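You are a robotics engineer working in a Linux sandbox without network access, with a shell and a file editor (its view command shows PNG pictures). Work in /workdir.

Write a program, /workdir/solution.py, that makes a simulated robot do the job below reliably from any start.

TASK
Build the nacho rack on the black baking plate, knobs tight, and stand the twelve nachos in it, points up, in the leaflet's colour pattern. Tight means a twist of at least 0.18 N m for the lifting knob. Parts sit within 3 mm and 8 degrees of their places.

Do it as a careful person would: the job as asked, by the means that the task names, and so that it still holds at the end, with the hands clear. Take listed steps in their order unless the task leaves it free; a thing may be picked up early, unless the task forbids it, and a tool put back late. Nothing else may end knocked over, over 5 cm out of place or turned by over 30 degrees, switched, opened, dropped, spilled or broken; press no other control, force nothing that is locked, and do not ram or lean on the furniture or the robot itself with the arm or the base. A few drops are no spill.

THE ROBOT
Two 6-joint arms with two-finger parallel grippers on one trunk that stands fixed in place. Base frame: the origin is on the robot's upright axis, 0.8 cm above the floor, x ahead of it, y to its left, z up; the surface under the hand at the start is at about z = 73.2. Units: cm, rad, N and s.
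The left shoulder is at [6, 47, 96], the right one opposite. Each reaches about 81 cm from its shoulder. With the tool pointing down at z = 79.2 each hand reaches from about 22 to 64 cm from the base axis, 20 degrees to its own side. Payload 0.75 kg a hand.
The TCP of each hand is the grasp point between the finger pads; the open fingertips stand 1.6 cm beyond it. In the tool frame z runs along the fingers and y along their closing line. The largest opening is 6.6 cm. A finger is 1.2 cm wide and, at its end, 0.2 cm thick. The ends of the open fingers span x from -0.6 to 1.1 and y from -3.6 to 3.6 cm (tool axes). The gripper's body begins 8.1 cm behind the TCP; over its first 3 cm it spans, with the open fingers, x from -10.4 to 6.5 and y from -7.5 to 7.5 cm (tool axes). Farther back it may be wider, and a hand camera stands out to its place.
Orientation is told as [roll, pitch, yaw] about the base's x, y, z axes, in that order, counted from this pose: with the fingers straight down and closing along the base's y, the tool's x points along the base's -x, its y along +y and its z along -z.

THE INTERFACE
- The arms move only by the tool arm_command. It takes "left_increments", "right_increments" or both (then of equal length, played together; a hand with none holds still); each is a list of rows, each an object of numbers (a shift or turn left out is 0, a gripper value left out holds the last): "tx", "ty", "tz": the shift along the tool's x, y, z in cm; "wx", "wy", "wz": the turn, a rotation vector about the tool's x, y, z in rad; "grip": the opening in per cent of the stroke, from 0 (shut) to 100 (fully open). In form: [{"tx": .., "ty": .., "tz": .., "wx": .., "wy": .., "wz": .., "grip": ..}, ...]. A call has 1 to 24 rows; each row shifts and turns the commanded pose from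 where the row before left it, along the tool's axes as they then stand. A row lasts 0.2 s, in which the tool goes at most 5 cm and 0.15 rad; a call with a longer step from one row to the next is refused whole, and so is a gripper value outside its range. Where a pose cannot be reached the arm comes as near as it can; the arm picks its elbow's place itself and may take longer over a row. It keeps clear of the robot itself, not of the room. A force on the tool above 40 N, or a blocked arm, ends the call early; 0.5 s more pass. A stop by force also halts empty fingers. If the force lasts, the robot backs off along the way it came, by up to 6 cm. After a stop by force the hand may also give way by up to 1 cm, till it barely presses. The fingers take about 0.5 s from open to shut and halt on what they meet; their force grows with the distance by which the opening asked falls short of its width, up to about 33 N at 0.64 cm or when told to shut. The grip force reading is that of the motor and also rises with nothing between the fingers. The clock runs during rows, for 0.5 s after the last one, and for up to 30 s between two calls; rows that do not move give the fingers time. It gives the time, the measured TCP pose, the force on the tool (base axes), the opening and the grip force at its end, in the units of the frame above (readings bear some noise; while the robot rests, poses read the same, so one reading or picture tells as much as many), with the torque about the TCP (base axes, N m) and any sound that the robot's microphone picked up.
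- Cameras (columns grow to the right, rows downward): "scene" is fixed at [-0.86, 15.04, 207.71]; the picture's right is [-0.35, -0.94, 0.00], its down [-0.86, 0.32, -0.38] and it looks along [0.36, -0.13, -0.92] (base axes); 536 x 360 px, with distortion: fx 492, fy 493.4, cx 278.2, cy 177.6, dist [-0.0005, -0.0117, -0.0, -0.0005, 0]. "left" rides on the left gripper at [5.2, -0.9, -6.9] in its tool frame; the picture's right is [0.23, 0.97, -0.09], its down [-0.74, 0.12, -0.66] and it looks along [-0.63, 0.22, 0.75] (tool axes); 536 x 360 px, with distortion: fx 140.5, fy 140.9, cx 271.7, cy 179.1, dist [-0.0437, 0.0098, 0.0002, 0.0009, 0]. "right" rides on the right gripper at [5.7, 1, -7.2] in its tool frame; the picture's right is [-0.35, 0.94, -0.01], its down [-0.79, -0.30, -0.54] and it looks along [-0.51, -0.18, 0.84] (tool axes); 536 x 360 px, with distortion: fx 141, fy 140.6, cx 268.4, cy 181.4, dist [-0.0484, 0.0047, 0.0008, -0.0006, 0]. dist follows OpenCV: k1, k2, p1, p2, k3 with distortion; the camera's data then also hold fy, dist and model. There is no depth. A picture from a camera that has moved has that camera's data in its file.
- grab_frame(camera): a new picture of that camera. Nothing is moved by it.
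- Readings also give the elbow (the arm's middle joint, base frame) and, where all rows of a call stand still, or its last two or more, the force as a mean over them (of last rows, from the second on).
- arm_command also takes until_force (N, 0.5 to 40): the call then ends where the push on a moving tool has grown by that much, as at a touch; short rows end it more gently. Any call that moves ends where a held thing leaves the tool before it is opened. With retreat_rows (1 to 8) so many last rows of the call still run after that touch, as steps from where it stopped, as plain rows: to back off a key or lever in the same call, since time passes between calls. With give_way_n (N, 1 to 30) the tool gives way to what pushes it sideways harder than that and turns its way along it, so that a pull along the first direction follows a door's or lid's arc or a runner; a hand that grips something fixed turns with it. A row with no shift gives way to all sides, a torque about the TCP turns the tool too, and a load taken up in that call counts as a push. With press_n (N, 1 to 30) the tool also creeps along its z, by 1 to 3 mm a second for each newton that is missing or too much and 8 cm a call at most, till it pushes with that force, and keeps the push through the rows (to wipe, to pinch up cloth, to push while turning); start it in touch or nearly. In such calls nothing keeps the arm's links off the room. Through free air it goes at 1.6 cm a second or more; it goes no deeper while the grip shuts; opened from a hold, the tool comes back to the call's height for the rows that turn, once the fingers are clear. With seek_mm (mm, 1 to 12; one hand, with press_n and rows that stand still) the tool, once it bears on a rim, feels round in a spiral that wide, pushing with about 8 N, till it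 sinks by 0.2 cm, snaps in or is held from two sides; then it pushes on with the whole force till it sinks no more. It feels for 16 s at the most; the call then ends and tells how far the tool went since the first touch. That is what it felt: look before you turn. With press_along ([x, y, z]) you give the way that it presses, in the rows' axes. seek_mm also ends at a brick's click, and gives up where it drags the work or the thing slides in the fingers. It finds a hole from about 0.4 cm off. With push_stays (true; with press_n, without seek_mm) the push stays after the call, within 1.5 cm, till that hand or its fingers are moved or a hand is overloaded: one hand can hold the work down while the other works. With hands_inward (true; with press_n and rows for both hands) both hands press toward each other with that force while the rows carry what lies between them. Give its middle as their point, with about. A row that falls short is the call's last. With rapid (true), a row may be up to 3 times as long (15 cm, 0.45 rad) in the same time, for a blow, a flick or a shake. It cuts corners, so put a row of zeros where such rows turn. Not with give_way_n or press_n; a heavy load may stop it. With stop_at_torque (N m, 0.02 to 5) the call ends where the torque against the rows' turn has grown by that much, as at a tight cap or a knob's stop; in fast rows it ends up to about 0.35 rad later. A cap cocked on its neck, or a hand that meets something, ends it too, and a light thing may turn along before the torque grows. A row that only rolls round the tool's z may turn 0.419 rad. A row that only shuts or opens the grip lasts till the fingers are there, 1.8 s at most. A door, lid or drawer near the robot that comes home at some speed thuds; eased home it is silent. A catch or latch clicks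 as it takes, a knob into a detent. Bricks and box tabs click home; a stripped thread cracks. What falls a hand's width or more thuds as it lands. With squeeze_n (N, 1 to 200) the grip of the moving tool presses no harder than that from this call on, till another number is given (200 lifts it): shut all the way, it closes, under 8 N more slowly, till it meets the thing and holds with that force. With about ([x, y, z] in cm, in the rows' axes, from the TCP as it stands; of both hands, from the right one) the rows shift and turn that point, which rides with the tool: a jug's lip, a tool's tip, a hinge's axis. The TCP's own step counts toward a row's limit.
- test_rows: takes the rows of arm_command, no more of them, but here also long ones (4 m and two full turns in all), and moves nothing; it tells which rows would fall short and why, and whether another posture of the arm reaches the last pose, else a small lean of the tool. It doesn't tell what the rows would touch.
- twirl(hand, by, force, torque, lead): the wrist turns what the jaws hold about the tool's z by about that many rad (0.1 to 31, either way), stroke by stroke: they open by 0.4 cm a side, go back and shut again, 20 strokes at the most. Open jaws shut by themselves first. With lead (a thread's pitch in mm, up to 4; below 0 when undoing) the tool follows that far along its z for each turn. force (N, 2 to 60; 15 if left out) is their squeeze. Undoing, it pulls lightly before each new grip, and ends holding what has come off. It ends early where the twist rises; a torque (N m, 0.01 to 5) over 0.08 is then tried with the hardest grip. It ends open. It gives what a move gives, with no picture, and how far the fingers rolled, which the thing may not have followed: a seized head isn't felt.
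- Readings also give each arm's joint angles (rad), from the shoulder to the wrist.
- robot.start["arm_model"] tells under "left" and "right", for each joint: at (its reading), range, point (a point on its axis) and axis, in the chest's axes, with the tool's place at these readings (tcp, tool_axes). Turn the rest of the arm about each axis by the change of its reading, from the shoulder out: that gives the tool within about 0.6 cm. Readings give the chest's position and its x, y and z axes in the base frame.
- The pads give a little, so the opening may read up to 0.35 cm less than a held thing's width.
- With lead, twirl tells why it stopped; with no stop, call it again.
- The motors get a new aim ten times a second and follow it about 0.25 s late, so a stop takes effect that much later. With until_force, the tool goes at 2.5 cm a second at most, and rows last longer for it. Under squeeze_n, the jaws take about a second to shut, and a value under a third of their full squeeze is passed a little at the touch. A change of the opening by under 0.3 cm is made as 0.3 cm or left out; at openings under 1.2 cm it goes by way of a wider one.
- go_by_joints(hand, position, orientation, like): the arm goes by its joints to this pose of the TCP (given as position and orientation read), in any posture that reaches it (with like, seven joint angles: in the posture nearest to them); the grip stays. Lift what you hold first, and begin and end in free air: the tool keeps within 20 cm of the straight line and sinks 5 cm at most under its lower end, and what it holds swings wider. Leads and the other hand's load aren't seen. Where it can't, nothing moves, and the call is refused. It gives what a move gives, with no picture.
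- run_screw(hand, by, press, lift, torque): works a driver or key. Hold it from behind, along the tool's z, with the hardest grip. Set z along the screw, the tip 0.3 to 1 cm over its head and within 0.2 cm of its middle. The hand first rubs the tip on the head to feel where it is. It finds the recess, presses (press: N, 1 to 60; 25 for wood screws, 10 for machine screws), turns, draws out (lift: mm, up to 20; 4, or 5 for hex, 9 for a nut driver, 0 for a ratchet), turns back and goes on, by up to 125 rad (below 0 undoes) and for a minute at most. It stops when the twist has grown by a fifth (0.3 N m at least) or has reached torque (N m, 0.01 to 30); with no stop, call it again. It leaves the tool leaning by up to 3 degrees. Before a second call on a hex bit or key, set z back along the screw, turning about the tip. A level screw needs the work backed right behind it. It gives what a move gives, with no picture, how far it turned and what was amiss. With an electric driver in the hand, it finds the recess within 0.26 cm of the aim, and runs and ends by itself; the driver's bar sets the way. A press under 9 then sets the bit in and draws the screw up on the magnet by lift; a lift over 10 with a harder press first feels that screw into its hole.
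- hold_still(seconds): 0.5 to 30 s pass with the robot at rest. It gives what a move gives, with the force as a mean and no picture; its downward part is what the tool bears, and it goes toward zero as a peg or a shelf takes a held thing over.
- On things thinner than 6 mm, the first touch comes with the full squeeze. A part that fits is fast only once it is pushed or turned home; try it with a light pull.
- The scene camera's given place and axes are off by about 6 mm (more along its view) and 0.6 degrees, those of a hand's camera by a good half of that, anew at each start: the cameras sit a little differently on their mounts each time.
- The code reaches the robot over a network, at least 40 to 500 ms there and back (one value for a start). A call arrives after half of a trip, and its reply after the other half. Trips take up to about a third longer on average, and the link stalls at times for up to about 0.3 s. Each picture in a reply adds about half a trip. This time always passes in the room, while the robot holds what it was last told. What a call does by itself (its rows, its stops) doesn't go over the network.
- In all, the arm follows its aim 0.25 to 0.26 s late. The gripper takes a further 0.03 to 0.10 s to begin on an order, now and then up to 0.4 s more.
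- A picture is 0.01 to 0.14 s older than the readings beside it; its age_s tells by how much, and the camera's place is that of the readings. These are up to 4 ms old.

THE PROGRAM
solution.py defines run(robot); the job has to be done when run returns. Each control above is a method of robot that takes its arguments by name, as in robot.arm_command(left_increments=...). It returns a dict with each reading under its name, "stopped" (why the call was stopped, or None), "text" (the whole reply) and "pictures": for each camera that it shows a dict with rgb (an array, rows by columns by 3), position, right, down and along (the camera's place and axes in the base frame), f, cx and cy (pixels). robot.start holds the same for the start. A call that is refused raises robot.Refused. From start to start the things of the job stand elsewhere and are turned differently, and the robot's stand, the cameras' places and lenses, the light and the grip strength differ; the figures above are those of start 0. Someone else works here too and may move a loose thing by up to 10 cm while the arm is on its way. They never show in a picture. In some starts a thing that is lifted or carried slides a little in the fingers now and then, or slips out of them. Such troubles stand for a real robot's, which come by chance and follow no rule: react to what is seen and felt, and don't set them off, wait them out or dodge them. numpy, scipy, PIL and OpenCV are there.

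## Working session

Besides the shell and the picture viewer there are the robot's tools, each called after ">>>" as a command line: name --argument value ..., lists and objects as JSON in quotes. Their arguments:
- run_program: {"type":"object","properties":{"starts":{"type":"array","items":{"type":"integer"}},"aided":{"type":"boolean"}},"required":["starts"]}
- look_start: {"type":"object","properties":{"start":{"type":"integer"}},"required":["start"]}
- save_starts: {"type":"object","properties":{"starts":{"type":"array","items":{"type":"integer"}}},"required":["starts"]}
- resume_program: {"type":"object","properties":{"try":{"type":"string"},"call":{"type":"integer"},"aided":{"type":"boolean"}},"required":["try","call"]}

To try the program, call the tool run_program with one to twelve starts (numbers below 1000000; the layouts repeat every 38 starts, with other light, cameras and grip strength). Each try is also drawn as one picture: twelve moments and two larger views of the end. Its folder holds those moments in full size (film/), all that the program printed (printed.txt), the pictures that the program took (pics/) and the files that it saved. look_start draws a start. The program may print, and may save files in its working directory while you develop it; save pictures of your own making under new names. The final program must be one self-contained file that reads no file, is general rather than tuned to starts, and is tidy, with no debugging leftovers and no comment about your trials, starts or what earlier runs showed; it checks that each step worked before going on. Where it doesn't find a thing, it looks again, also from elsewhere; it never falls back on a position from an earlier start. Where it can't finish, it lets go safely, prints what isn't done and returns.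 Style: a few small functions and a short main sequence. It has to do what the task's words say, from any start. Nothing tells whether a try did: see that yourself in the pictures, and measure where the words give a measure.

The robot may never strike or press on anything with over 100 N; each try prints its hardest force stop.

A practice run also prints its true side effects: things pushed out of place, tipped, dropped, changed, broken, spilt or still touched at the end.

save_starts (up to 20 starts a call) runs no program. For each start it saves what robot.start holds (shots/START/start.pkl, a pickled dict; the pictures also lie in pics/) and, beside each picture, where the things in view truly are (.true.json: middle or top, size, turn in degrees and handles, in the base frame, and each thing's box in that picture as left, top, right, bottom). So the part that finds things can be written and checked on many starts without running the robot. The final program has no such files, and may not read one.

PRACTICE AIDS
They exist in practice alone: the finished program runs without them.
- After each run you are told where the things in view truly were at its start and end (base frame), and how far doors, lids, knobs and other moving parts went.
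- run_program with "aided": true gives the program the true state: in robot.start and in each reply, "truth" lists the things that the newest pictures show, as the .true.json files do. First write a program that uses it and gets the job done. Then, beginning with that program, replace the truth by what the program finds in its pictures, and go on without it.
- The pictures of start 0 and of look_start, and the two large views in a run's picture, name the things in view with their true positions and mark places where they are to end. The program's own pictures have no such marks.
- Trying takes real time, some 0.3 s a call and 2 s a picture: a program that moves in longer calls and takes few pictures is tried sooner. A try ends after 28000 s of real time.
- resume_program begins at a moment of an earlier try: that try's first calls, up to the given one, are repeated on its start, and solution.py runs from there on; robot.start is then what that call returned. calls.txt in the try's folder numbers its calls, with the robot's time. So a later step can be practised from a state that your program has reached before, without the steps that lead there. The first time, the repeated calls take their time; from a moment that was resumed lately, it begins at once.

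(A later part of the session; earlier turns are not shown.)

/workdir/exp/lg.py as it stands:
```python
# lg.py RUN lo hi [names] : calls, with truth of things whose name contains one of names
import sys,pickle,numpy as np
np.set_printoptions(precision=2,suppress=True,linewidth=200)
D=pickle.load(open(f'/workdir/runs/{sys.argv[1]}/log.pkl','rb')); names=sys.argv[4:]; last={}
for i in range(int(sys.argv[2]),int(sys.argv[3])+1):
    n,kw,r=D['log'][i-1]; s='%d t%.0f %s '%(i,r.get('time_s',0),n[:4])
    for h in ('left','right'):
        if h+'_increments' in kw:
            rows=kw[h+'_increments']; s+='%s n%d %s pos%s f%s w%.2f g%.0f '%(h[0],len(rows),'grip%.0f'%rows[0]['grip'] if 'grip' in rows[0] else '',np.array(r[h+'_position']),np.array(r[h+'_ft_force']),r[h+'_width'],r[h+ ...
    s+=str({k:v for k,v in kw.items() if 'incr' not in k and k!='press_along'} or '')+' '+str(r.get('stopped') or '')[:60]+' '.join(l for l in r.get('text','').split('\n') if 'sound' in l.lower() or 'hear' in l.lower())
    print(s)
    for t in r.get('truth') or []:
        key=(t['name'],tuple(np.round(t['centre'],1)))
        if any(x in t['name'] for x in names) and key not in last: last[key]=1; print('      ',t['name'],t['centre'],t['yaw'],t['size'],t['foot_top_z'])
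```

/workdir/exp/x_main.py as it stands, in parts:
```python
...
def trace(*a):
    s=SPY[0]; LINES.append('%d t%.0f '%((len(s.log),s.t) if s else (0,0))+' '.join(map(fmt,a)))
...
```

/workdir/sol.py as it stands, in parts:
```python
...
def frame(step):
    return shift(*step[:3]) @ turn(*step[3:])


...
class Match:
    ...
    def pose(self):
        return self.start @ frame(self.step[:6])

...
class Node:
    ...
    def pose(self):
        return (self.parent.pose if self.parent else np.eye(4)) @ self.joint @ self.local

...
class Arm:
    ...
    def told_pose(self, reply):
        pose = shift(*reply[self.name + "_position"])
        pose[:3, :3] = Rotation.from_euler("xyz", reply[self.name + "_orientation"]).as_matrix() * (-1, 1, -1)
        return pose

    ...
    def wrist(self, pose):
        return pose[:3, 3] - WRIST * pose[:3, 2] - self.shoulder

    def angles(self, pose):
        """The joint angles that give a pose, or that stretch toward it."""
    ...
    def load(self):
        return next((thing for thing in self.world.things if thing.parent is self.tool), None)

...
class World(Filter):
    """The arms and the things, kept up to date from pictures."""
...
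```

View /workdir/runs/019_start14/film.png

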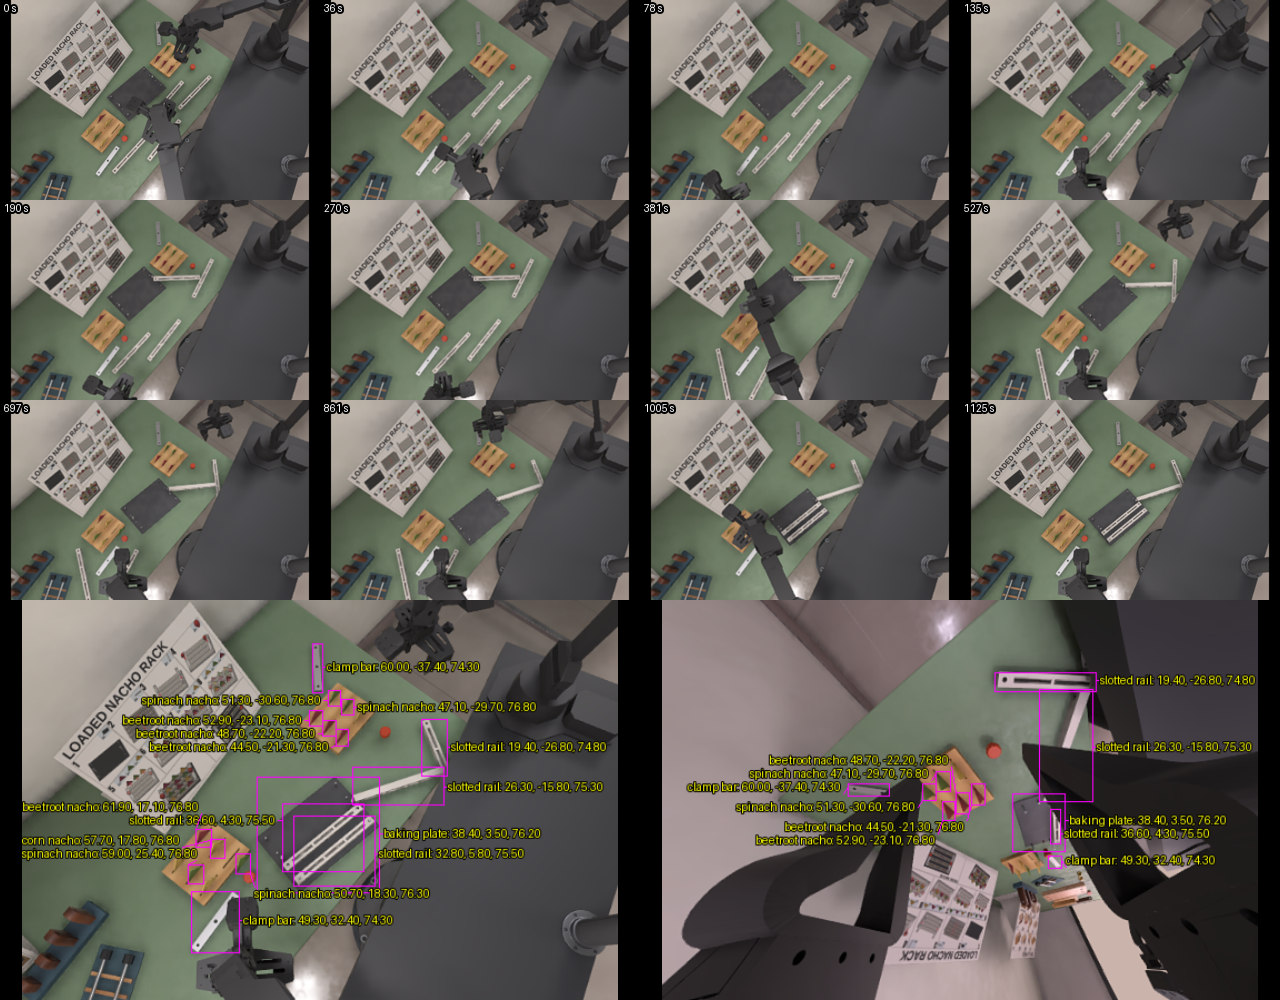

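```bash
cd /workdir && for s in 0 2 3 5 6 8 10; do echo "== $s"; grep  "TROUBLE\|!!\|FOUND\|PLATE\|BOARD" runs/019_start$s/trace.txt | grep -v "torque\|twist" | sed 's/; the commanded pose.*//; s/stopped in row//' | cut -c1-130 | awk '{k=$3 $4 $5 $6 $7 $8 $9 $10 $11; if (c[k]++<2) print}' | head -24; done
```

```text
== 0
40 t63 FOUND (1 2 4 2 2 4 4 4) 0.93
40 t63 PLATE [50.93 2.34 73.54] [43.43 0.34 73.54] -99.57 41.82 0.85
184 t253 !!  3 (left hand): it sank and bears again, or is held from two sides
213 t290 !!  3 (left hand): it sank and bears again, or is held from two sides
431 t614 !!  3 (right hand): it sank and bears again, or is held from two sides
651 t928 !!  3 (right hand): it sank and bears again, or is held from two sides
959 t1325 FOUND (1 2 4 2 2 4 3 4) 0.93
985 t1371 FOUND (1 2 4 2 2 4 2 4) 0.93
985 t1371 PLATE [43.62 0.90 73.45] [39.12 0.90 73.45] -101.25 0.87 0.00
1066 t1545 TROUBLE the green nacho does not go into its place
1104 t1607 FOUND (1 2 4 2 2 4 3 4) 0.93
1130 t1652 PLATE [43.04 0.71 73.45] [38.54 0.71 73.45] -102.09 0.67 0.00
1203 t1803 TROUBLE the green nacho does not go into its place
1267 t1907 PLATE [43.04 0.73 73.45] [38.54 0.73 73.45] -102.26 0.68 0.00
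1419 t2209 PLATE [41.87 0.57 73.45] [40.37 2.57 73.45] -105.13 0.38 0.08
1551 t2475 PLATE [41.05 0.32 73.45] [39.55 2.32 73.45] -107.24 0.38 0.00
== 2
40 t56 FOUND (1 2 4 2 2 4 4 4) 1.07
40 t56 PLATE [55.92 -1.57 73.97] [42.42 2.43 73.97] -103.15 105.29 0.98
361 t425 !!  3 (left hand): it sank and bears again, or is held from two sides
394 t464 !!  3 (right hand): it sank and bears again, or is held from two sides
487 t606 !!  3 (left hand): it sank and bears again, or is held from two sides
540 t699 BOARD [63.17 19.94 73.88] [54.17 21.94 73.88] -0.00 1.19 [0.75 0.50 -0.43 0.23 0.43 -0.87 -0.25 0.13 -0.50 0.00 -0.87 3.5
870 t1065 TROUBLE the red nacho is not in the left hand
910 t1122 FOUND (1 2 4 2 2 4 4 4) 1.07
910 t1122 PLATE [42.38 2.24 73.86] [40.88 0.24 73.86] -105.11 0.91 0.41
913 t1131 TROUBLE the board is not where it was
952 t1185 PLATE [42.39 2.25 73.87] [40.89 0.25 73.87] -105.08 0.91 0.41
986 t1223 BOARD [54.11 21.67 73.87] [63.17 19.94 73.88] -1.37 0.49 [0.00 1.00 -0.00 -0.00 0.97 -0.00 -0.26 -0.00 -0.26 0.00 -0.97 
== 3
40 t65 FOUND (1 2 4 2 2 4 4 4) 1.05
40 t65 PLATE [49.27 1.61 73.60] [41.77 -0.39 73.60] -80.79 24.83 0.69
178 t254 !!  3 (left hand): it sank and bears again, or is held from two sides
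329 t456 !!  3 (right hand): it sank and bears again, or is held from two sides
404 t587 !!  3 (left hand): it sank and bears again, or is held from two sides
792 t1136 TROUBLE the red nacho is not in the left hand
832 t1201 FOUND (1 2 4 2 2 4 4 4) 1.05
832 t1201 PLATE [41.71 0.13 73.48] [37.21 0.13 73.48] -81.94 0.63 0.03
== 5
40 t55 FOUND (1 2 4 2 2 4 4 3) 0.94
66 t99 FOUND (1 2 4 2 2 4 4 4) 0.94
66 t99 PLATE [46.70 1.23 74.36] [39.20 1.23 74.36] -102.57 10.58 0.01
172 t227 !!  3 (left hand): it sank and bears again, or is held from two sides
263 t324 !!  3 (right hand): it sank and bears again, or is held from two sides
322 t396 !!  3 (right hand): it sank and bears again, or is held from two sides
353 t436 !!  3 (left hand): it sank and bears again, or is held from two sides
665 t839 TROUBLE the yellow nacho is not in the right hand
705 t894 FOUND (1 2 4 2 2 4 4 3) 0.94
731 t937 PLATE [39.06 1.01 74.34] [39.06 1.01 74.34] -101.70 0.00 0.00
810 t1070 TROUBLE the green nacho does not go into its place
874 t1161 PLATE [38.32 0.60 74.34] [38.32 0.60 74.34] -102.23 0.00 0.00
940 t1295 TROUBLE the green nacho does not go into its place
1004 t1389 PLATE [37.20 0.50 74.33] [37.20 0.50 74.33] -102.50 0.00 0.00
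1158 t1634 PLATE [37.01 1.10 74.32] [37.01 1.10 74.32] -100.45 0.00 0.00
1302 t1886 PLATE [35.94 0.66 74.31] [35.94 0.66 74.31] -102.17 0.00 0.00
== 6
39 t56 FOUND (1 2 4 2 2 4 4 4) 0.97
39 t56 PLATE [48.34 3.73 73.91] [42.34 3.73 73.91] -92.84 14.32 0.75
150 t205 !!  3 (left hand): it sank and bears again, or is held from two sides
179 t240 !!  3 (left hand): it sank and bears again, or is held from two sides
280 t373 !!  3 (right hand): it sank and bears again, or is held from two sides
296 t394 !!  3 (right hand): it sank and bears again, or is held from two sides
854 t1142 FOUND (1 2 4 2 2 4 4 4) 0.97
== 8
40 t64 FOUND (1 2 4 2 2 4 4 4) 0.99
40 t64 PLATE [50.13 8.19 73.79] [41.13 2.19 73.79] -79.78 13.20 0.80
235 t317 !!  3 (left hand): it sank and bears again, or is held from two sides
335 t454 !!  3 (right hand): it sank and bears again, or is held from two sides
518 t771 BOARD [56.12 -14.80 73.95] [50.12 -16.80 73.95] -0.00 0.38 [0.84 -0.50 -0.22 -0.00 -0.48 -0.87 0.13 0.00 -0.26 0.00 -0.97
823 t1162 TROUBLE the yellow nacho is not in the left hand
863 t1227 FOUND (1 2 4 2 2 4 4 3) 0.99
889 t1275 FOUND (1 2 4 2 2 4 4 3) 0.99
889 t1275 PLATE [41.32 2.68 73.95] [35.32 2.68 73.95] -79.68 1.17 0.16
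915 t1320 TROUBLE no yellow nacho can be brought to its place
981 t1433 PLATE [41.33 2.67 73.96] [35.33 2.67 73.96] -79.70 1.16 0.16
981 t1433 TROUBLE no yellow nacho can be brought to its place
1045 t1553 PLATE [41.33 2.66 73.96] [35.33 2.66 73.96] -79.70 1.15 0.16
1083 t1625 FOUND (1 2 4 2 2 4 4 4) 0.99
1083 t1625 PLATE [41.34 2.67 73.97] [35.34 2.67 73.97] -79.67 1.20 0.16
1111 t1662 BOARD [50.48 -16.28 73.97] [56.12 -14.80 73.95] 1.46 0.25 [-0.00 -1.00 0.00 0.00 -0.97 0.00 0.26 0.00 -0.26 0.00 -0.97 
== 10
40 t55 FOUND (1 2 4 2 2 4 4 4) 0.92
40 t55 PLATE [52.44 2.70 74.60] [40.44 0.70 74.60] -88.98 50.99 0.20
65 t91 TROUBLE the rail is not where it was
105 t146 FOUND (1 2 4 2 2 4 4 4) 0.92
105 t146 PLATE [52.39 2.71 74.61] [40.39 0.71 74.61] -88.95 50.30 0.19
212 t272 !!  3 (right hand): it sank and bears again, or is held from two sides
244 t317 !!  3 (left hand): it sank and bears again, or is held from two sides
274 t355 !!  3 (right hand): it sank and bears again, or is held from two sides
426 t524 !!  3 (left hand): it sank and bears again, or is held from two sides
695 t899 BOARD [60.05 -23.38 74.63] [58.55 -23.38 74.63] -0.00 0.27 [-0.84 0.50 0.22 0.00 0.48 0.87 -0.13 -0.00 -0.26 0.00 -0.97 3
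1023 t1266 TROUBLE the plate is not where it was
1061 t1320 PLATE [38.31 0.64 74.62] [38.31 0.64 74.62] -105.91 0.04 0.04
1061 t1320 TROUBLE no yellow nacho can be brought to its place
1097 t1372 PLATE [38.31 0.66 74.62] [38.31 0.66 74.62] -105.90 0.03 0.03
1097 t1372 TROUBLE no yellow nacho can be brought to its place
1133 t1424 PLATE [38.33 0.65 74.61] [38.33 0.65 74.61] -105.93 0.04 0.04
1169 t1475 PLATE [38.32 0.64 74.62] [38.32 0.64 74.62] -105.91 0.04 0.04
```

```bash
cd /workdir && cat > exp/tt.sh <<'E'
#!/bin/bash
# tt.sh RUN lo hi [grep -v pattern]
awk -v a=$2 -v b=$3 '$1>=a && $1<=b' /workdir/runs/$1/trace.txt | grep -v "${4:-confirm\|  slot\|racked}" | sed 's/; the commanded pose.*//' | cut -c1-170
E
chmod +x exp/tt.sh; exp/tt.sh 019_start2 852 870; python exp/lg.py 019_start2 866 872 beet | grep -v "^   .* 77.5\]"; exp/tt.sh 019_start3 776 792;  python exp/lg.py 019_start3 789 793 beet| grep -v "^   .* 77.2\]"
```

```text
852 t1048 close 1.42 0.16 [-0.07 0.13 0.00 0.57 0.50 0.38] [1.40 -1.60 1.80]
854 t1048   see green nacho (28 0.36 0.98 0.50)
854 t1048   see plate (228 0.23 0.77 2.92)
854 t1048 close 1.01 0.16 [-0.03 -0.15 0.00 -0.29 0.25 0.17] [0.80 -0.90 2.90]
855 t1049 close 0.46 0.19 [-0.06 -0.17 0.00 -0.44 0.36 0.22] [-1.10 0.90 2.00]
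856 t1050 close 0.14 0.18 [-0.08 -0.16 0.00 -0.44 0.44 -0.17] [-2.40 3.10 2.30]
857 t1051 close -0.16 0.20 [-0.10 -0.16 0.00 -0.56 0.55 -0.17] [-5.50 6.10 1.00]
857 t1051 lower 1.01 [-0.10 -0.16 0.00 -0.56 0.55 -0.17] [-5.50 6.10 1.00]
858 t1052 lower 0.82 [0.02 0.21 0.00 0.07 0.05 -0.01] [-1.60 2.50 0.80]
859 t1053 lower 0.53 [-0.03 0.10 -0.00 -0.39 0.23 0.09] [-4.40 5.70 1.10]
860 t1054 lower 0.25 [-0.06 0.04 0.00 -0.56 0.45 0.09] [-4.10 4.90 1.50]
861 t1054 lower 0.01 [-0.08 0.07 -0.00 -0.57 0.45 0.10] [-3.50 4.10 1.60]
865 t1058   see green nacho None
865 t1058   see plate (327 0.33 0.75 4.83)
865 t1058 left 0.00 [0.00 0.00 0.00 0.00 0.00 0.00]
865 t1058 CARRY red nacho [57.73 17.00 74.39] to [34.83 -2.22 75.35] left 0.91 [-0.09 0.00 3.35] [-0.17 0.00 -0.98]
868 t1062   see red nacho None
868 t1062   see board (48 0.53 1.00 1.78)
868 t1062 close 3.92 0.23 [-0.20 0.08 -0.00 -0.69 -0.27 0.70] [-4.00 2.10 0.90]
870 t1065 grip 0.00
870 t1065 TROUBLE the red nacho is not in the left hand
866 t1059 arm_ l n1 grip23 pos[36.68  4.67 82.49] f[ 0.2  0.  -3.6] w1.53 g0  
       beetroot nacho [56.9, 17.2, 76.7] 78.0 [5.4, 4.7, 0.3] [74.3, 79.0]
867 t1062 arm_ l n13  pos[57.41 17.61 81.71] f[-4.   2.1  0.9] w1.53 g0  
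868 t0 grab {'camera': 'left'} 
869 t1064 arm_ l n2  pos[58.04 17.46 80.82] f[-6.4  4.7 15.2] w1.53 g0  
       beetroot nacho [57.1, 17.1, 76.7] 78.0 [5.4, 4.7, 0.3] [74.3, 79.0]
870 t1065 arm_ l n1 grip0 pos[58.13 17.43 80.75] f[-0.5  2.3 13.5] w0.00 g23 {'squeeze_n': 200} 
       beetroot nacho [57.5, 17.0, 76.6] 78.0 [5.4, 4.7, 0.3] [74.3, 79.0]
871 t1066 arm_ l n1 grip18 pos[58.26 17.4  80.76] f[ 2.3  1.5 14.4] w1.17 g0  
       beetroot nacho [57.2, 17.0, 76.7] 78.0 [5.4, 4.7, 0.3] [74.3, 79.0]
872 t1068 arm_ l n8  pos[58.21 17.29 86.46] f[ 0.2  0.7 -3.2] w1.20 g0  
       beetroot nacho [57.4, 17.0, 76.7] 78.0 [5.4, 4.7, 0.3] [74.3, 79.0]
776 t1114 close -0.04 0.13 [-0.02 -0.13 0.00 -0.86 -0.54 -0.04] [-0.80 -0.80 2.80]
777 t1115 close -0.06 0.12 [-0.02 -0.12 0.00 -0.86 -0.54 -0.04] [-0.50 -0.80 1.60]
778 t1116 close -0.06 0.15 [-0.15 -0.01 -0.00 -0.58 -0.25 -0.11] [0.30 0.40 1.50]
779 t1117 close -0.10 0.11 [-0.11 0.02 -0.00 -0.52 -0.36 -0.11] [1.00 1.80 2.40]
779 t1117 lower 1.05 [-0.11 0.02 -0.00 -0.52 -0.36 -0.11] [1.00 1.80 2.40]
780 t1118 lower 0.59 [0.18 0.01 0.00 -0.53 -0.48 -0.26] [2.30 3.40 1.00]
781 t1119 lower 0.23 [0.15 0.08 0.00 -0.42 -0.41 -0.17] [-1.40 -3.30 1.60]
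782 t1120 lower 0.00 [0.03 0.04 -0.00 -0.43 -0.22 -0.07] [-3.30 -5.70 1.90]
786 t1124   see green nacho None
786 t1124   see plate (233 0.24 0.70 4.02)
786 t1124 left 0.00 [0.00 0.00 0.00 0.00 0.00 -0.00]
786 t1124 CARRY red nacho [51.55 33.85 74.00] to [36.54 -6.91 74.94] left 0.74 [0.09 -0.00 3.42] [-0.34 0.00 -0.94]
790 t1133   see red nacho None
790 t1133   see board (62 0.69 1.00 2.07)
790 t1133 close 3.93 0.53 [-0.37 -0.38 0.00 -0.34 0.16 0.08] [1.20 0.00 2.60]
792 t1136 grip 0.00
792 t1136 TROUBLE the red nacho is not in the left hand
789 t1133 arm_ l n12  pos[51.38 34.21 81.34] f[1.2 0.  2.6] w1.51 g0  
       beetroot nacho [51.9, 33.9, 76.4] -90.0 [5.3, 4.7, 0.3] [74.1, 78.7]
790 t0 grab {'camera': 'left'} 
791 t1135 arm_ l n2  pos[52.4  33.97 80.19] f[-8.1  2.3 19.8] w1.48 g0  
       beetroot nacho [52.8, 33.6, 76.3] -91.0 [5.3, 4.7, 0.3] [74.0, 78.7]
792 t1136 arm_ l n1 grip0 pos[52.83 34.   80.22] f[-0.5  1.9 16.7] w0.00 g26 {'squeeze_n': 200} 
       beetroot nacho [52.7, 33.6, 76.4] -91.0 [5.3, 4.7, 0.3] [74.0, 78.7]
793 t1137 arm_ l n1 grip18 pos[52.81 33.95 80.15] f[ 1.2  1.7 17. ] w1.15 g0  
       beetroot nacho [53.2, 33.6, 76.3] -92.0 [5.3, 4.7, 0.3] [74.0, 78.7]
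```

```bash
cd /workdir && exp/tt.sh 019_start5 640 665; python exp/lg.py 019_start5 661 666 corn ; exp/tt.sh 019_start8 806 823;  python exp/lg.py 019_start8 820 824 corn
```

```text
640 t813   see red nacho (33 0.43 0.94 2.48)
640 t813   see plate (285 0.29 0.91 2.05)
640 t813 close 0.89 0.25 [0.16 0.18 -0.00 -0.39 0.39 0.16] [0.70 -0.60 1.80]
641 t814 close 0.23 0.08 [-0.07 -0.03 0.00 -1.12 0.60 0.19] [-5.30 7.60 -0.30]
642 t814 close -0.06 0.12 [-0.11 0.02 0.00 -1.13 0.78 -0.22] [-5.80 7.60 0.30]
643 t815 close -0.08 0.11 [-0.10 0.04 0.00 -1.13 0.78 -0.22] [-6.70 8.00 0.40]
644 t816 close -0.07 0.13 [-0.05 0.11 -0.00 -1.13 0.78 -0.32] [-6.10 8.60 0.50]
645 t817 close -0.10 0.09 [0.04 0.07 -0.00 -1.02 0.85 -0.27] [-0.10 0.30 0.90]
645 t817 lower 0.95 [0.04 0.07 -0.00 -1.02 0.85 -0.27] [-0.10 0.30 0.90]
646 t818 lower 0.89 [0.14 0.16 -0.00 -0.72 0.56 0.07] [2.10 -1.60 2.20]
647 t818 lower 0.70 [0.11 0.15 -0.00 -0.72 0.62 0.18] [0.60 -0.30 2.40]
648 t819 lower 0.31 [0.09 -0.00 -0.00 -1.11 0.61 0.11] [-2.50 3.10 0.80]
649 t820 lower -0.13 [0.01 0.04 -0.00 -1.23 0.83 0.10] [-6.50 8.10 3.90]
653 t824   see red nacho None
653 t824   see plate (356 0.36 0.88 3.71)
653 t824 left 0.00 [-0.00 0.00 -0.00 0.00 0.00 -0.00]
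653 t824 CARRY yellow nacho [33.28 -23.00 74.79] to [36.27 -4.10 75.64] right 0.21 [0.00 -0.00 3.23] [-0.00 0.00 -1.00]
657 t833   see yellow nacho None
657 t833   see board (37 0.41 1.00 1.85)
657 t833 close 3.80 0.32 [-0.28 0.13 0.00 -0.10 0.55 -0.93] [0.40 1.10 2.30]
658 t834 close 1.30 0.23 [-0.14 0.17 0.00 0.93 0.77 -0.30] [-2.80 -2.70 1.20]
660 t834   see yellow nacho None
660 t834   see board (28 0.31 0.96 1.73)
660 t834 close 0.94 0.06 [-0.04 0.04 0.00 0.96 0.96 -0.26] [-2.90 -2.90 1.90]
661 t835 close 0.71 0.27 [0.19 -0.18 -0.00 0.45 0.33 0.09] [-0.60 -1.10 3.20]
662 t836 close 0.33 0.18 [0.10 -0.15 -0.00 0.68 0.19 -0.09] [-2.10 -2.00 1.30]
663 t837 close 0.16 0.17 [0.11 -0.13 -0.00 0.80 0.30 -0.15] [-0.40 -1.50 1.70]
664 t838 close 0.03 0.06 [0.02 0.05 0.00 1.21 0.45 0.08] [-2.20 -1.50 1.60]
665 t839 grip 0.00
665 t839 TROUBLE the yellow nacho is not in the right hand
661 t835 arm_ r n1  pos[ 33.61 -22.06  78.65] f[-0.6 -1.1  3.2] w1.52 g0  
       corn nacho [43.5, -5.0, 77.6] 79.0 [4.8, 4.2, 0.2] [75.5, 79.6]
662 t836 arm_ r n1  pos[ 33.63 -22.17  78.27] f[-2.1 -2.   1.3] w1.52 g0  
663 t837 arm_ r n1  pos[ 33.61 -22.16  78.1 ] f[-0.4 -1.5  1.7] w1.52 g0  
664 t838 arm_ r n1  pos[ 33.48 -22.28  77.97] f[-2.2 -1.5  1.6] w1.52 g0  
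665 t839 arm_ r n1 grip0 pos[ 33.49 -22.31  77.95] f[-1.  -1.8  1.8] w0.00 g25 {'squeeze_n': 200} 
666 t839 arm_ l n1 grip23 pos[33.77 36.21 96.35] f[ 0.5 -0.9  1.9] w1.52 g0  
806 t1142 close 0.18 0.30 [0.30 0.01 0.01 0.41 -1.01 -0.27] [-3.20 4.30 1.40]
807 t1143 close 0.02 0.14 [0.13 -0.05 0.00 0.30 -0.78 -0.26] [-3.60 4.70 0.40]
808 t1144 close 0.04 0.13 [-0.03 -0.12 -0.00 0.18 -0.44 -0.25] [0.10 0.90 1.60]
809 t1145 close 0.03 0.12 [-0.10 -0.04 -0.00 0.06 -0.32 -0.24] [0.80 -0.30 1.40]
810 t1146 close -0.13 0.15 [-0.10 0.10 0.00 0.41 -0.22 0.16] [2.00 -2.20 0.40]
810 t1146 lower 0.95 [-0.10 0.10 0.00 0.41 -0.22 0.16] [2.00 -2.20 0.40]
811 t1147 lower 0.82 [-0.08 0.08 0.00 0.41 -0.34 0.16] [-2.90 3.70 0.40]
812 t1148 lower 0.68 [-0.13 -0.04 -0.00 0.18 -0.10 -0.10] [1.40 -1.20 2.60]
813 t1148 lower 0.24 [0.07 -0.07 0.00 0.14 -0.55 -0.10] [-2.90 4.50 1.20]
814 t1150 lower 0.02 [0.15 -0.02 0.00 0.26 -0.72 -0.10] [-3.00 4.90 3.00]
818 t1154   see green nacho None
818 t1154   see plate (285 0.29 0.81 4.24)
818 t1154 left 0.00 [0.00 0.00 -0.00 0.00 0.00 0.00]
818 t1154 CARRY yellow nacho [52.75 33.06 74.45] to [34.75 7.33 75.34] left 0.22 [-0.00 0.00 3.23] [0.00 0.00 -1.00]
821 t1159   see yellow nacho None
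821 t1159   see board (48 0.53 0.98 2.14)
821 t1159 close 4.10 0.57 [0.18 0.51 0.00 0.61 0.68 -0.87] [-2.20 1.20 1.40]
823 t1162 grip 0.00
823 t1162 TROUBLE the yellow nacho is not in the left hand
820 t1159 arm_ l n15  pos[52.17 33.17 81.74] f[-2.2  1.2  1.4] w1.51 g0  
       corn nacho [41.7, 8.6, 77.4] -81.0 [5.0, 4.4, 0.2] [75.2, 79.6]
821 t0 grab {'camera': 'left'} 
822 t1161 arm_ l n2  pos[53.22 32.99 80.23] f[-6.8  3.  17.9] w1.48 g0  
823 t1162 arm_ l n1 grip0 pos[53.62 33.03 80.11] f[ 2.   0.1 10.2] w0.00 g25 {'squeeze_n': 200} 
824 t1163 arm_ l n1 grip18 pos[53.03 32.75 79.09] f[-1.  -0.3  1.5] w1.19 g0  
```

```bash
cd /workdir && cat > exp/jj.py <<'E'
# jj.py RUN hand lo hi : commanded (integrated) vs read joint angles
import sys; sys.path[:0]=['/workdir','/workdir/exp']
import sol as S, pickle, numpy as np
np.set_printoptions(precision=2,suppress=True,linewidth=200)
class R0:
    def __init__(s,st): s.start=st
def series(run,hand):
    D=pickle.load(open(f'/workdir/runs/{run}/log.pkl','rb')); W=S.World(R0(D['start'])); A=W.arms[hand=='right']; C=A.reading
    for i,(n,kw,r) in enumerate(D['log'],1):
        if n!='arm_command': continue
        rows=kw.get(hand+'_increments'); P=A.told_pose(r)
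        for row in rows or []: C=C@S.frame([row.get(k,0) for k in('tx','ty','tz','wx','wy','wz')])
        if rows and (r['stopped'] or 'press_n' in kw): C=P
        if rows: yield i,A,C,P,rows,r,kw
if __name__=='__main__':
    run,hand,lo,hi=sys.argv[1:5]; q0=None
    for i,A,C,P,rows,r,kw in series(run,hand):
        q=A.angles(P)
        if int(lo)<=i<=int(hi): print(i,len(rows),'cmd',C[:3,3],'at',P[:3,3],'slack',np.round((A.angles(C)-q)*1000),'dq',np.round((q-q0)*1000),'far %.1f'%np.linalg.norm(A.wrist(C)),r[hand+'_ft_force'])
        q0=q
E
python exp/jj.py 019_start3 left 786 793; python exp/jj.py 019_start2 left 864 870;  python exp/jj.py 019_start8 left 816 824;python exp/jj.py 019_start8 left 770 790; python - <<'E'
import pickle
D=pickle.load(open('/workdir/runs/019_start3/log.pkl','rb')); print(D['log'][790][1]); print(D['log'][790][2]['text']); print(D['log'][788][2]['text'][:300])
E
```

```text
788 1 cmd [34.3  36.65 95.07] at [33.71 36.38 95.56] slack [  9.  30. -15.   9.  -0.  25.] dq [ 1.  0.  1. -2.  0.  2.] far 36.5 [-0.3, -0.4, 2.0]
789 12 cmd [51.83 34.16 80.78] at [51.38 34.21 81.34] slack [ -4.  28. -32.  15.  11.  -3.] dq [ 231.  722. -486. -411. -232.  995.] far 47.4 [1.2, 0.0, 2.6]
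791 2 cmd [52.34 33.76 78.37] at [52.4  33.97 80.19] slack [-11.  50. -28.  21.   3.  -0.] dq [ -2.  36. -21. -13. -41.   6.] far 47.7 [-8.1, 2.3, 19.8]
792 1 cmd [52.34 33.76 78.37] at [52.83 34.   80.22] slack [-15.  45. -19.  30.   8.  -9.] dq [ 4.  5. -9. -8. -5.  9.] far 47.7 [-0.5, 1.9, 16.7]
793 1 cmd [52.34 33.76 78.37] at [52.81 33.95 80.15] slack [-14.  44. -20.  30.  11.  -9.] dq [-1.  1.  1. -1. -2.  0.] far 47.7 [1.2, 1.7, 17.0]
864 7 cmd [38.43  3.94 85.26] at [36.68  4.67 82.49] slack [ 20. -18. -65.  -5.  26.  -7.] dq [  0. -58. -36.  -1.  86.   3.] far 54.2 [-0.1, -0.3, -4.6]
866 1 cmd [38.43  3.94 85.26] at [36.68  4.67 82.49] slack [ 20. -18. -65.  -5.  26.  -7.] dq [0. 0. 0. 0. 0. 0.] far 54.2 [0.2, 0.0, -3.6]
867 13 cmd [58.54 17.76 82.7 ] at [57.41 17.61 81.71] slack [ 14.  25. -81. -10.  27. -19.] dq [ 485.  326. -591. -186.  241.  471.] far 59.8 [-4.0, 2.1, 0.9]
869 2 cmd [58.4  17.45 80.09] at [58.04 17.46 80.82] slack [  5.  48. -69.  -8.  26. -18.] dq [  2.  24. -18.  -1. -28. -10.] far 59.8 [-6.4, 4.7, 15.2]
870 1 cmd [58.4  17.45 80.09] at [58.13 17.43 80.75] slack [  5.  54. -84.  -7.  43. -18.] dq [  0.  -6.  14.  -0. -17.   0.] far 59.8 [-0.5, 2.3, 13.5]
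816 1 cmd [35.21  1.97 78.86] at [35.29  1.93 78.76] slack [ 2. -6.  8. -9. -4.  3.] dq [ 0. -1.  2. -0. -1.  0.] far 54.3 [-2.3, 1.7, 0.0]
817 7 cmd [35.45  1.67 84.21] at [35.34  1.91 82.76] slack [  2. -31.   8.  -9.  -5.   6.] dq [  1. -56. -34.  -1.  92.   2.] far 54.7 [0.3, -1.8, -3.8]
819 1 cmd [35.45  1.67 84.21] at [35.34  1.91 82.76] slack [  2. -31.   8.  -9.  -5.   6.] dq [0. 0. 0. 0. 0. 0.] far 54.7 [0.7, 0.1, -3.3]
820 15 cmd [52.15 33.25 81.07] at [52.17 33.17 81.74] slack [-1. 15. -3.  7. -5. -1.] dq [ 716. -186.  390.  -37. -220.  771.] far 48.9 [-2.2, 1.2, 1.4]
822 2 cmd [52.75 33.01 78.51] at [53.22 32.99 80.23] slack [-5. 35.  1.  8. -8.  2.] dq [ -1.  41. -20.   9. -49.   2.] far 49.2 [-6.8, 3.0, 17.9]
823 1 cmd [52.75 33.01 78.51] at [53.62 33.03 80.11] slack [-7. 30.  5.  5.  8.  2.] dq [  2.   4.  -4.   4. -16.  -0.] far 49.2 [2.0, 0.1, 10.2]
824 1 cmd [52.75 33.01 78.51] at [53.03 32.75 79.09] slack [ 2. 11.  2.  4.  5.  4.] dq [-9. 19.  3.  1.  3. -1.] far 49.2 [-1.0, -0.3, 1.5]
790 1 cmd [33.6  36.04 95.38] at [33.5  35.76 95.85] slack [ 4. 20. -5. 10.  7. -1.] dq [ 1. -0.  1. -0. -1. -1.] far 35.8 [1.1, -0.7, 1.3]
{'left_increments': [{'tx': 0.20903, 'ty': 0.318335, 'tz': 1.185102, 'wx': -0.003641, 'wy': 0.002637, 'wz': 0.000543}, {'tx': 0.206074, 'ty': 0.313904, 'tz': 1.1868, 'wx': -0.003644, 'wy': 0.002923, 'wz': 0.000538}]}
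time_s: 1134.9
left_position: [52.4, 33.97, 80.19]
left_orientation: [-0.021, -0.353, -1.548]
left_ft_force: [-8.1, 2.3, 19.8]
left_moment: [0.0, 0.06, -0.01]
left_width: 1.48
left_gripper_force: 0.1
left_joint angles: [0.131, 0.642, 0.0, 1.553, 0.433, 0.958, -1.676]
left_elbow: [28.49, 44.01, 116.5]
right_position: [33.92, -35.82, 95.48]
right_orientation: [0.054, -0.038, 1.042]
right_ft_force: [0.7, 0.0, 2.2]
right_moment: [-0.11, 0.1, 0.04]
right_width: 1.51
right_gripper_force: 0.0
right_joint angles: [0.337, -0.12, 0.0, 2.072, 0.072, 1.199, -0.733]
right_elbow: [8.23, -46.2, 126.5]
left joints allow a turn about the tool's z of: [1.396, -4.712]
chest position: [-0.05, -0.01, 95.98]
chest axes: [[1.0, 0.0, 0.0004], [0.0, 1.0, 0.0002], [-0.0004, -0.0002, 1.0]]
time_s: 1133.2
left_position: [51.38, 34.21, 81.34]
left_orientation: [-0.047, -0.349, -1.552]
left_ft_force: [1.2, 0.0, 2.6]
left_moment: [0.04, 0.14, -0.08]
left_width: 1.51
left_gripper_force: 0.0
left_joint angles: [0.127, 0.606, 0.0, 1.576, 0.422, 0.998, -1.67]
left_elbow: [27.81, 44.21, 117.31
```

```bash
cd /workdir && exp/tt.sh 019_start5 40 40 xxx | grep -i "slot\|nacho"; exp/tt.sh 019_start5 66 66 xxx | grep -i "slot\|nacho"; exp/tt.sh 019_start5 705 705 xxx | grep -i "slot\|nacho" | grep -v " 0.00 [0-9.]*$"| head -30; grep "CARRY.*nacho" runs/019_start5/trace.txt | cut -c1-100
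```

```text
40 t55   slot [0.03 -0.19 -0.48] yellow nacho
40 t55   slot [-0.22 -0.25 -0.90] green nacho
40 t55   slot [0.04 -0.17 -0.50] yellow nacho
40 t55   slot [0.00 0.03 -0.16] False
40 t55   slot [0.57 0.40 -0.74] red nacho
40 t55   slot [-0.25 -0.21 -0.87] green nacho
40 t55   slot [0.49 0.50 -0.54] red nacho
40 t55   slot [-0.00 -0.10 -0.31] yellow nacho
40 t55   slot [-0.33 -0.19 -0.55] green nacho
40 t55   slot [0.47 0.49 -0.55] red nacho
40 t55   slot [0.51 0.52 -0.46] red nacho
40 t55   slot [-0.01 0.04 0.04] False
40 t55   confirm green nacho [42.53 27.20 74.37] 0.73 258.62
40 t55   confirm yellow nacho [33.35 -29.79 74.38] 0.52 216.23
40 t55   confirm yellow nacho [26.70 57.80 74.37] 0.39 144.32
66 t99   confirm green nacho [42.51 27.23 74.37] 0.75 519.51
66 t99   slot [0.03 -0.21 -0.51] yellow nacho
66 t99   slot [-0.22 -0.27 -0.87] green nacho
66 t99   slot [0.04 -0.17 -0.49] yellow nacho
66 t99   slot [-0.00 0.04 -0.14] False
66 t99   slot [0.55 0.38 -0.73] red nacho
66 t99   slot [-0.24 -0.22 -0.87] green nacho
66 t99   slot [0.51 0.51 -0.54] red nacho
66 t99   slot [0.00 -0.10 -0.33] yellow nacho
66 t99   slot [-0.33 -0.20 -0.57] green nacho
66 t99   slot [0.50 0.53 -0.54] red nacho
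66 t99   slot [0.52 0.54 -0.48] red nacho
66 t99   slot [-0.01 0.04 0.05] False
66 t99   confirm yellow nacho [33.36 -29.85 74.36] 0.54 447.71
66 t99   confirm yellow nacho [26.70 57.80 74.36] 0.39 146.21
66 t99   confirm yellow nacho [33.27 -22.97 74.35] 0.67 34.21
705 t894   slot [0.00 0.01 -0.10] False
705 t894   slot [0.01 -0.00 -0.03] False
705 t894   slot [0.02 -0.02 -0.03] False
705 t894   slot [-0.00 0.03 -0.13] False
705 t894   slot [0.56 0.39 -0.75] red nacho
705 t894   slot [-0.24 -0.22 -0.90] green nacho
705 t894   slot [-0.01 0.03 -0.01] False
705 t894   slot [-0.01 -0.10 -0.34] yellow nacho
705 t894   slot [-0.34 -0.19 -0.46] green nacho
705 t894   slot [0.49 0.49 -0.49] red nacho
705 t894   slot [0.02 -0.01 -0.09] False
705 t894   slot [-0.01 0.04 0.02] False
705 t894   confirm red nacho [45.61 5.38 75.65] 0.69 118.18
705 t894   confirm green nacho [44.48 -0.05 75.65] 0.29 125.29
705 t894   confirm yellow nacho [43.36 -5.45 75.65] 0.81 184.05
705 t894   confirm yellow nacho [42.16 6.12 75.64] 0.82 127.62
705 t894   confirm red nacho [41.01 0.57 75.64] 0.79 123.45
705 t894   confirm green nacho [39.85 -4.85 75.64] 0.64 151.47
705 t894   confirm yellow nacho [44.50 -0.06 75.64] 0.17 123.21
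705 t894   confirm green nacho [43.99 21.90 74.33] 0.69 20.45
705 t894   confirm yellow nacho [33.21 -29.91 74.33] 0.49 144.88
705 t894   confirm yellow nacho [27.00 57.80 74.33] 0.39 146.13
705 t894   confirm yellow nacho [46.80 20.60 74.33] 0.16 23.52
482 t635 CARRY green nacho [42.75 27.07 74.34] to [44.51 0.00 75.65] left 0.67 [-0.09 0.00 3.35] [-0
513 t669 CARRY yellow nacho [40.15 -20.66 74.80] to [43.29 -5.52 75.65] right 0.23 [0.00 -0.00 3.23]
542 t700 CARRY red nacho [51.04 20.07 74.80] to [45.54 5.45 75.65] left 0.26 [0.00 -0.00 3.23] [-0.0
568 t728 CARRY green nacho [36.63 -21.99 74.80] to [39.73 -4.75 75.65] right 0.22 [0.00 -0.00 3.23] 
596 t760 CARRY yellow nacho [33.13 -23.06 74.32] to [42.02 6.17 75.64] right 0.99 [-0.60 0.00 3.19] 
622 t788 CARRY red nacho [49.00 27.54 74.80] to [40.90 0.65 75.64] left 0.35 [0.00 -0.00 3.23] [-0.0
653 t824 CARRY yellow nacho [33.28 -23.00 74.79] to [36.27 -4.10 75.64] right 0.21 [0.00 -0.00 3.23]
731 t937 CARRY green nacho [39.68 -4.78 75.65] to [44.30 -0.08 75.65] right 0.37 [-0.09 0.00 3.35] [
874 t1161 CARRY green nacho [33.48 -37.07 92.84] to [43.54 -0.54 75.65] right 0.01 [-0.20 0.01 3.57]
1004 t1389 CARRY green nacho [33.30 -37.20 92.81] to [42.42 -0.66 75.64] right 0.02 [-0.18 0.01 3.55
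1158 t1634 CARRY green nacho [33.41 -37.09 93.01] to [42.26 0.13 75.63] right 0.02 [-0.13 -0.00 3.55
1302 t1886 CARRY green nacho [33.31 -37.39 92.98] to [41.17 -0.47 75.62] right 0.02 [-0.07 -0.01 3.5
```

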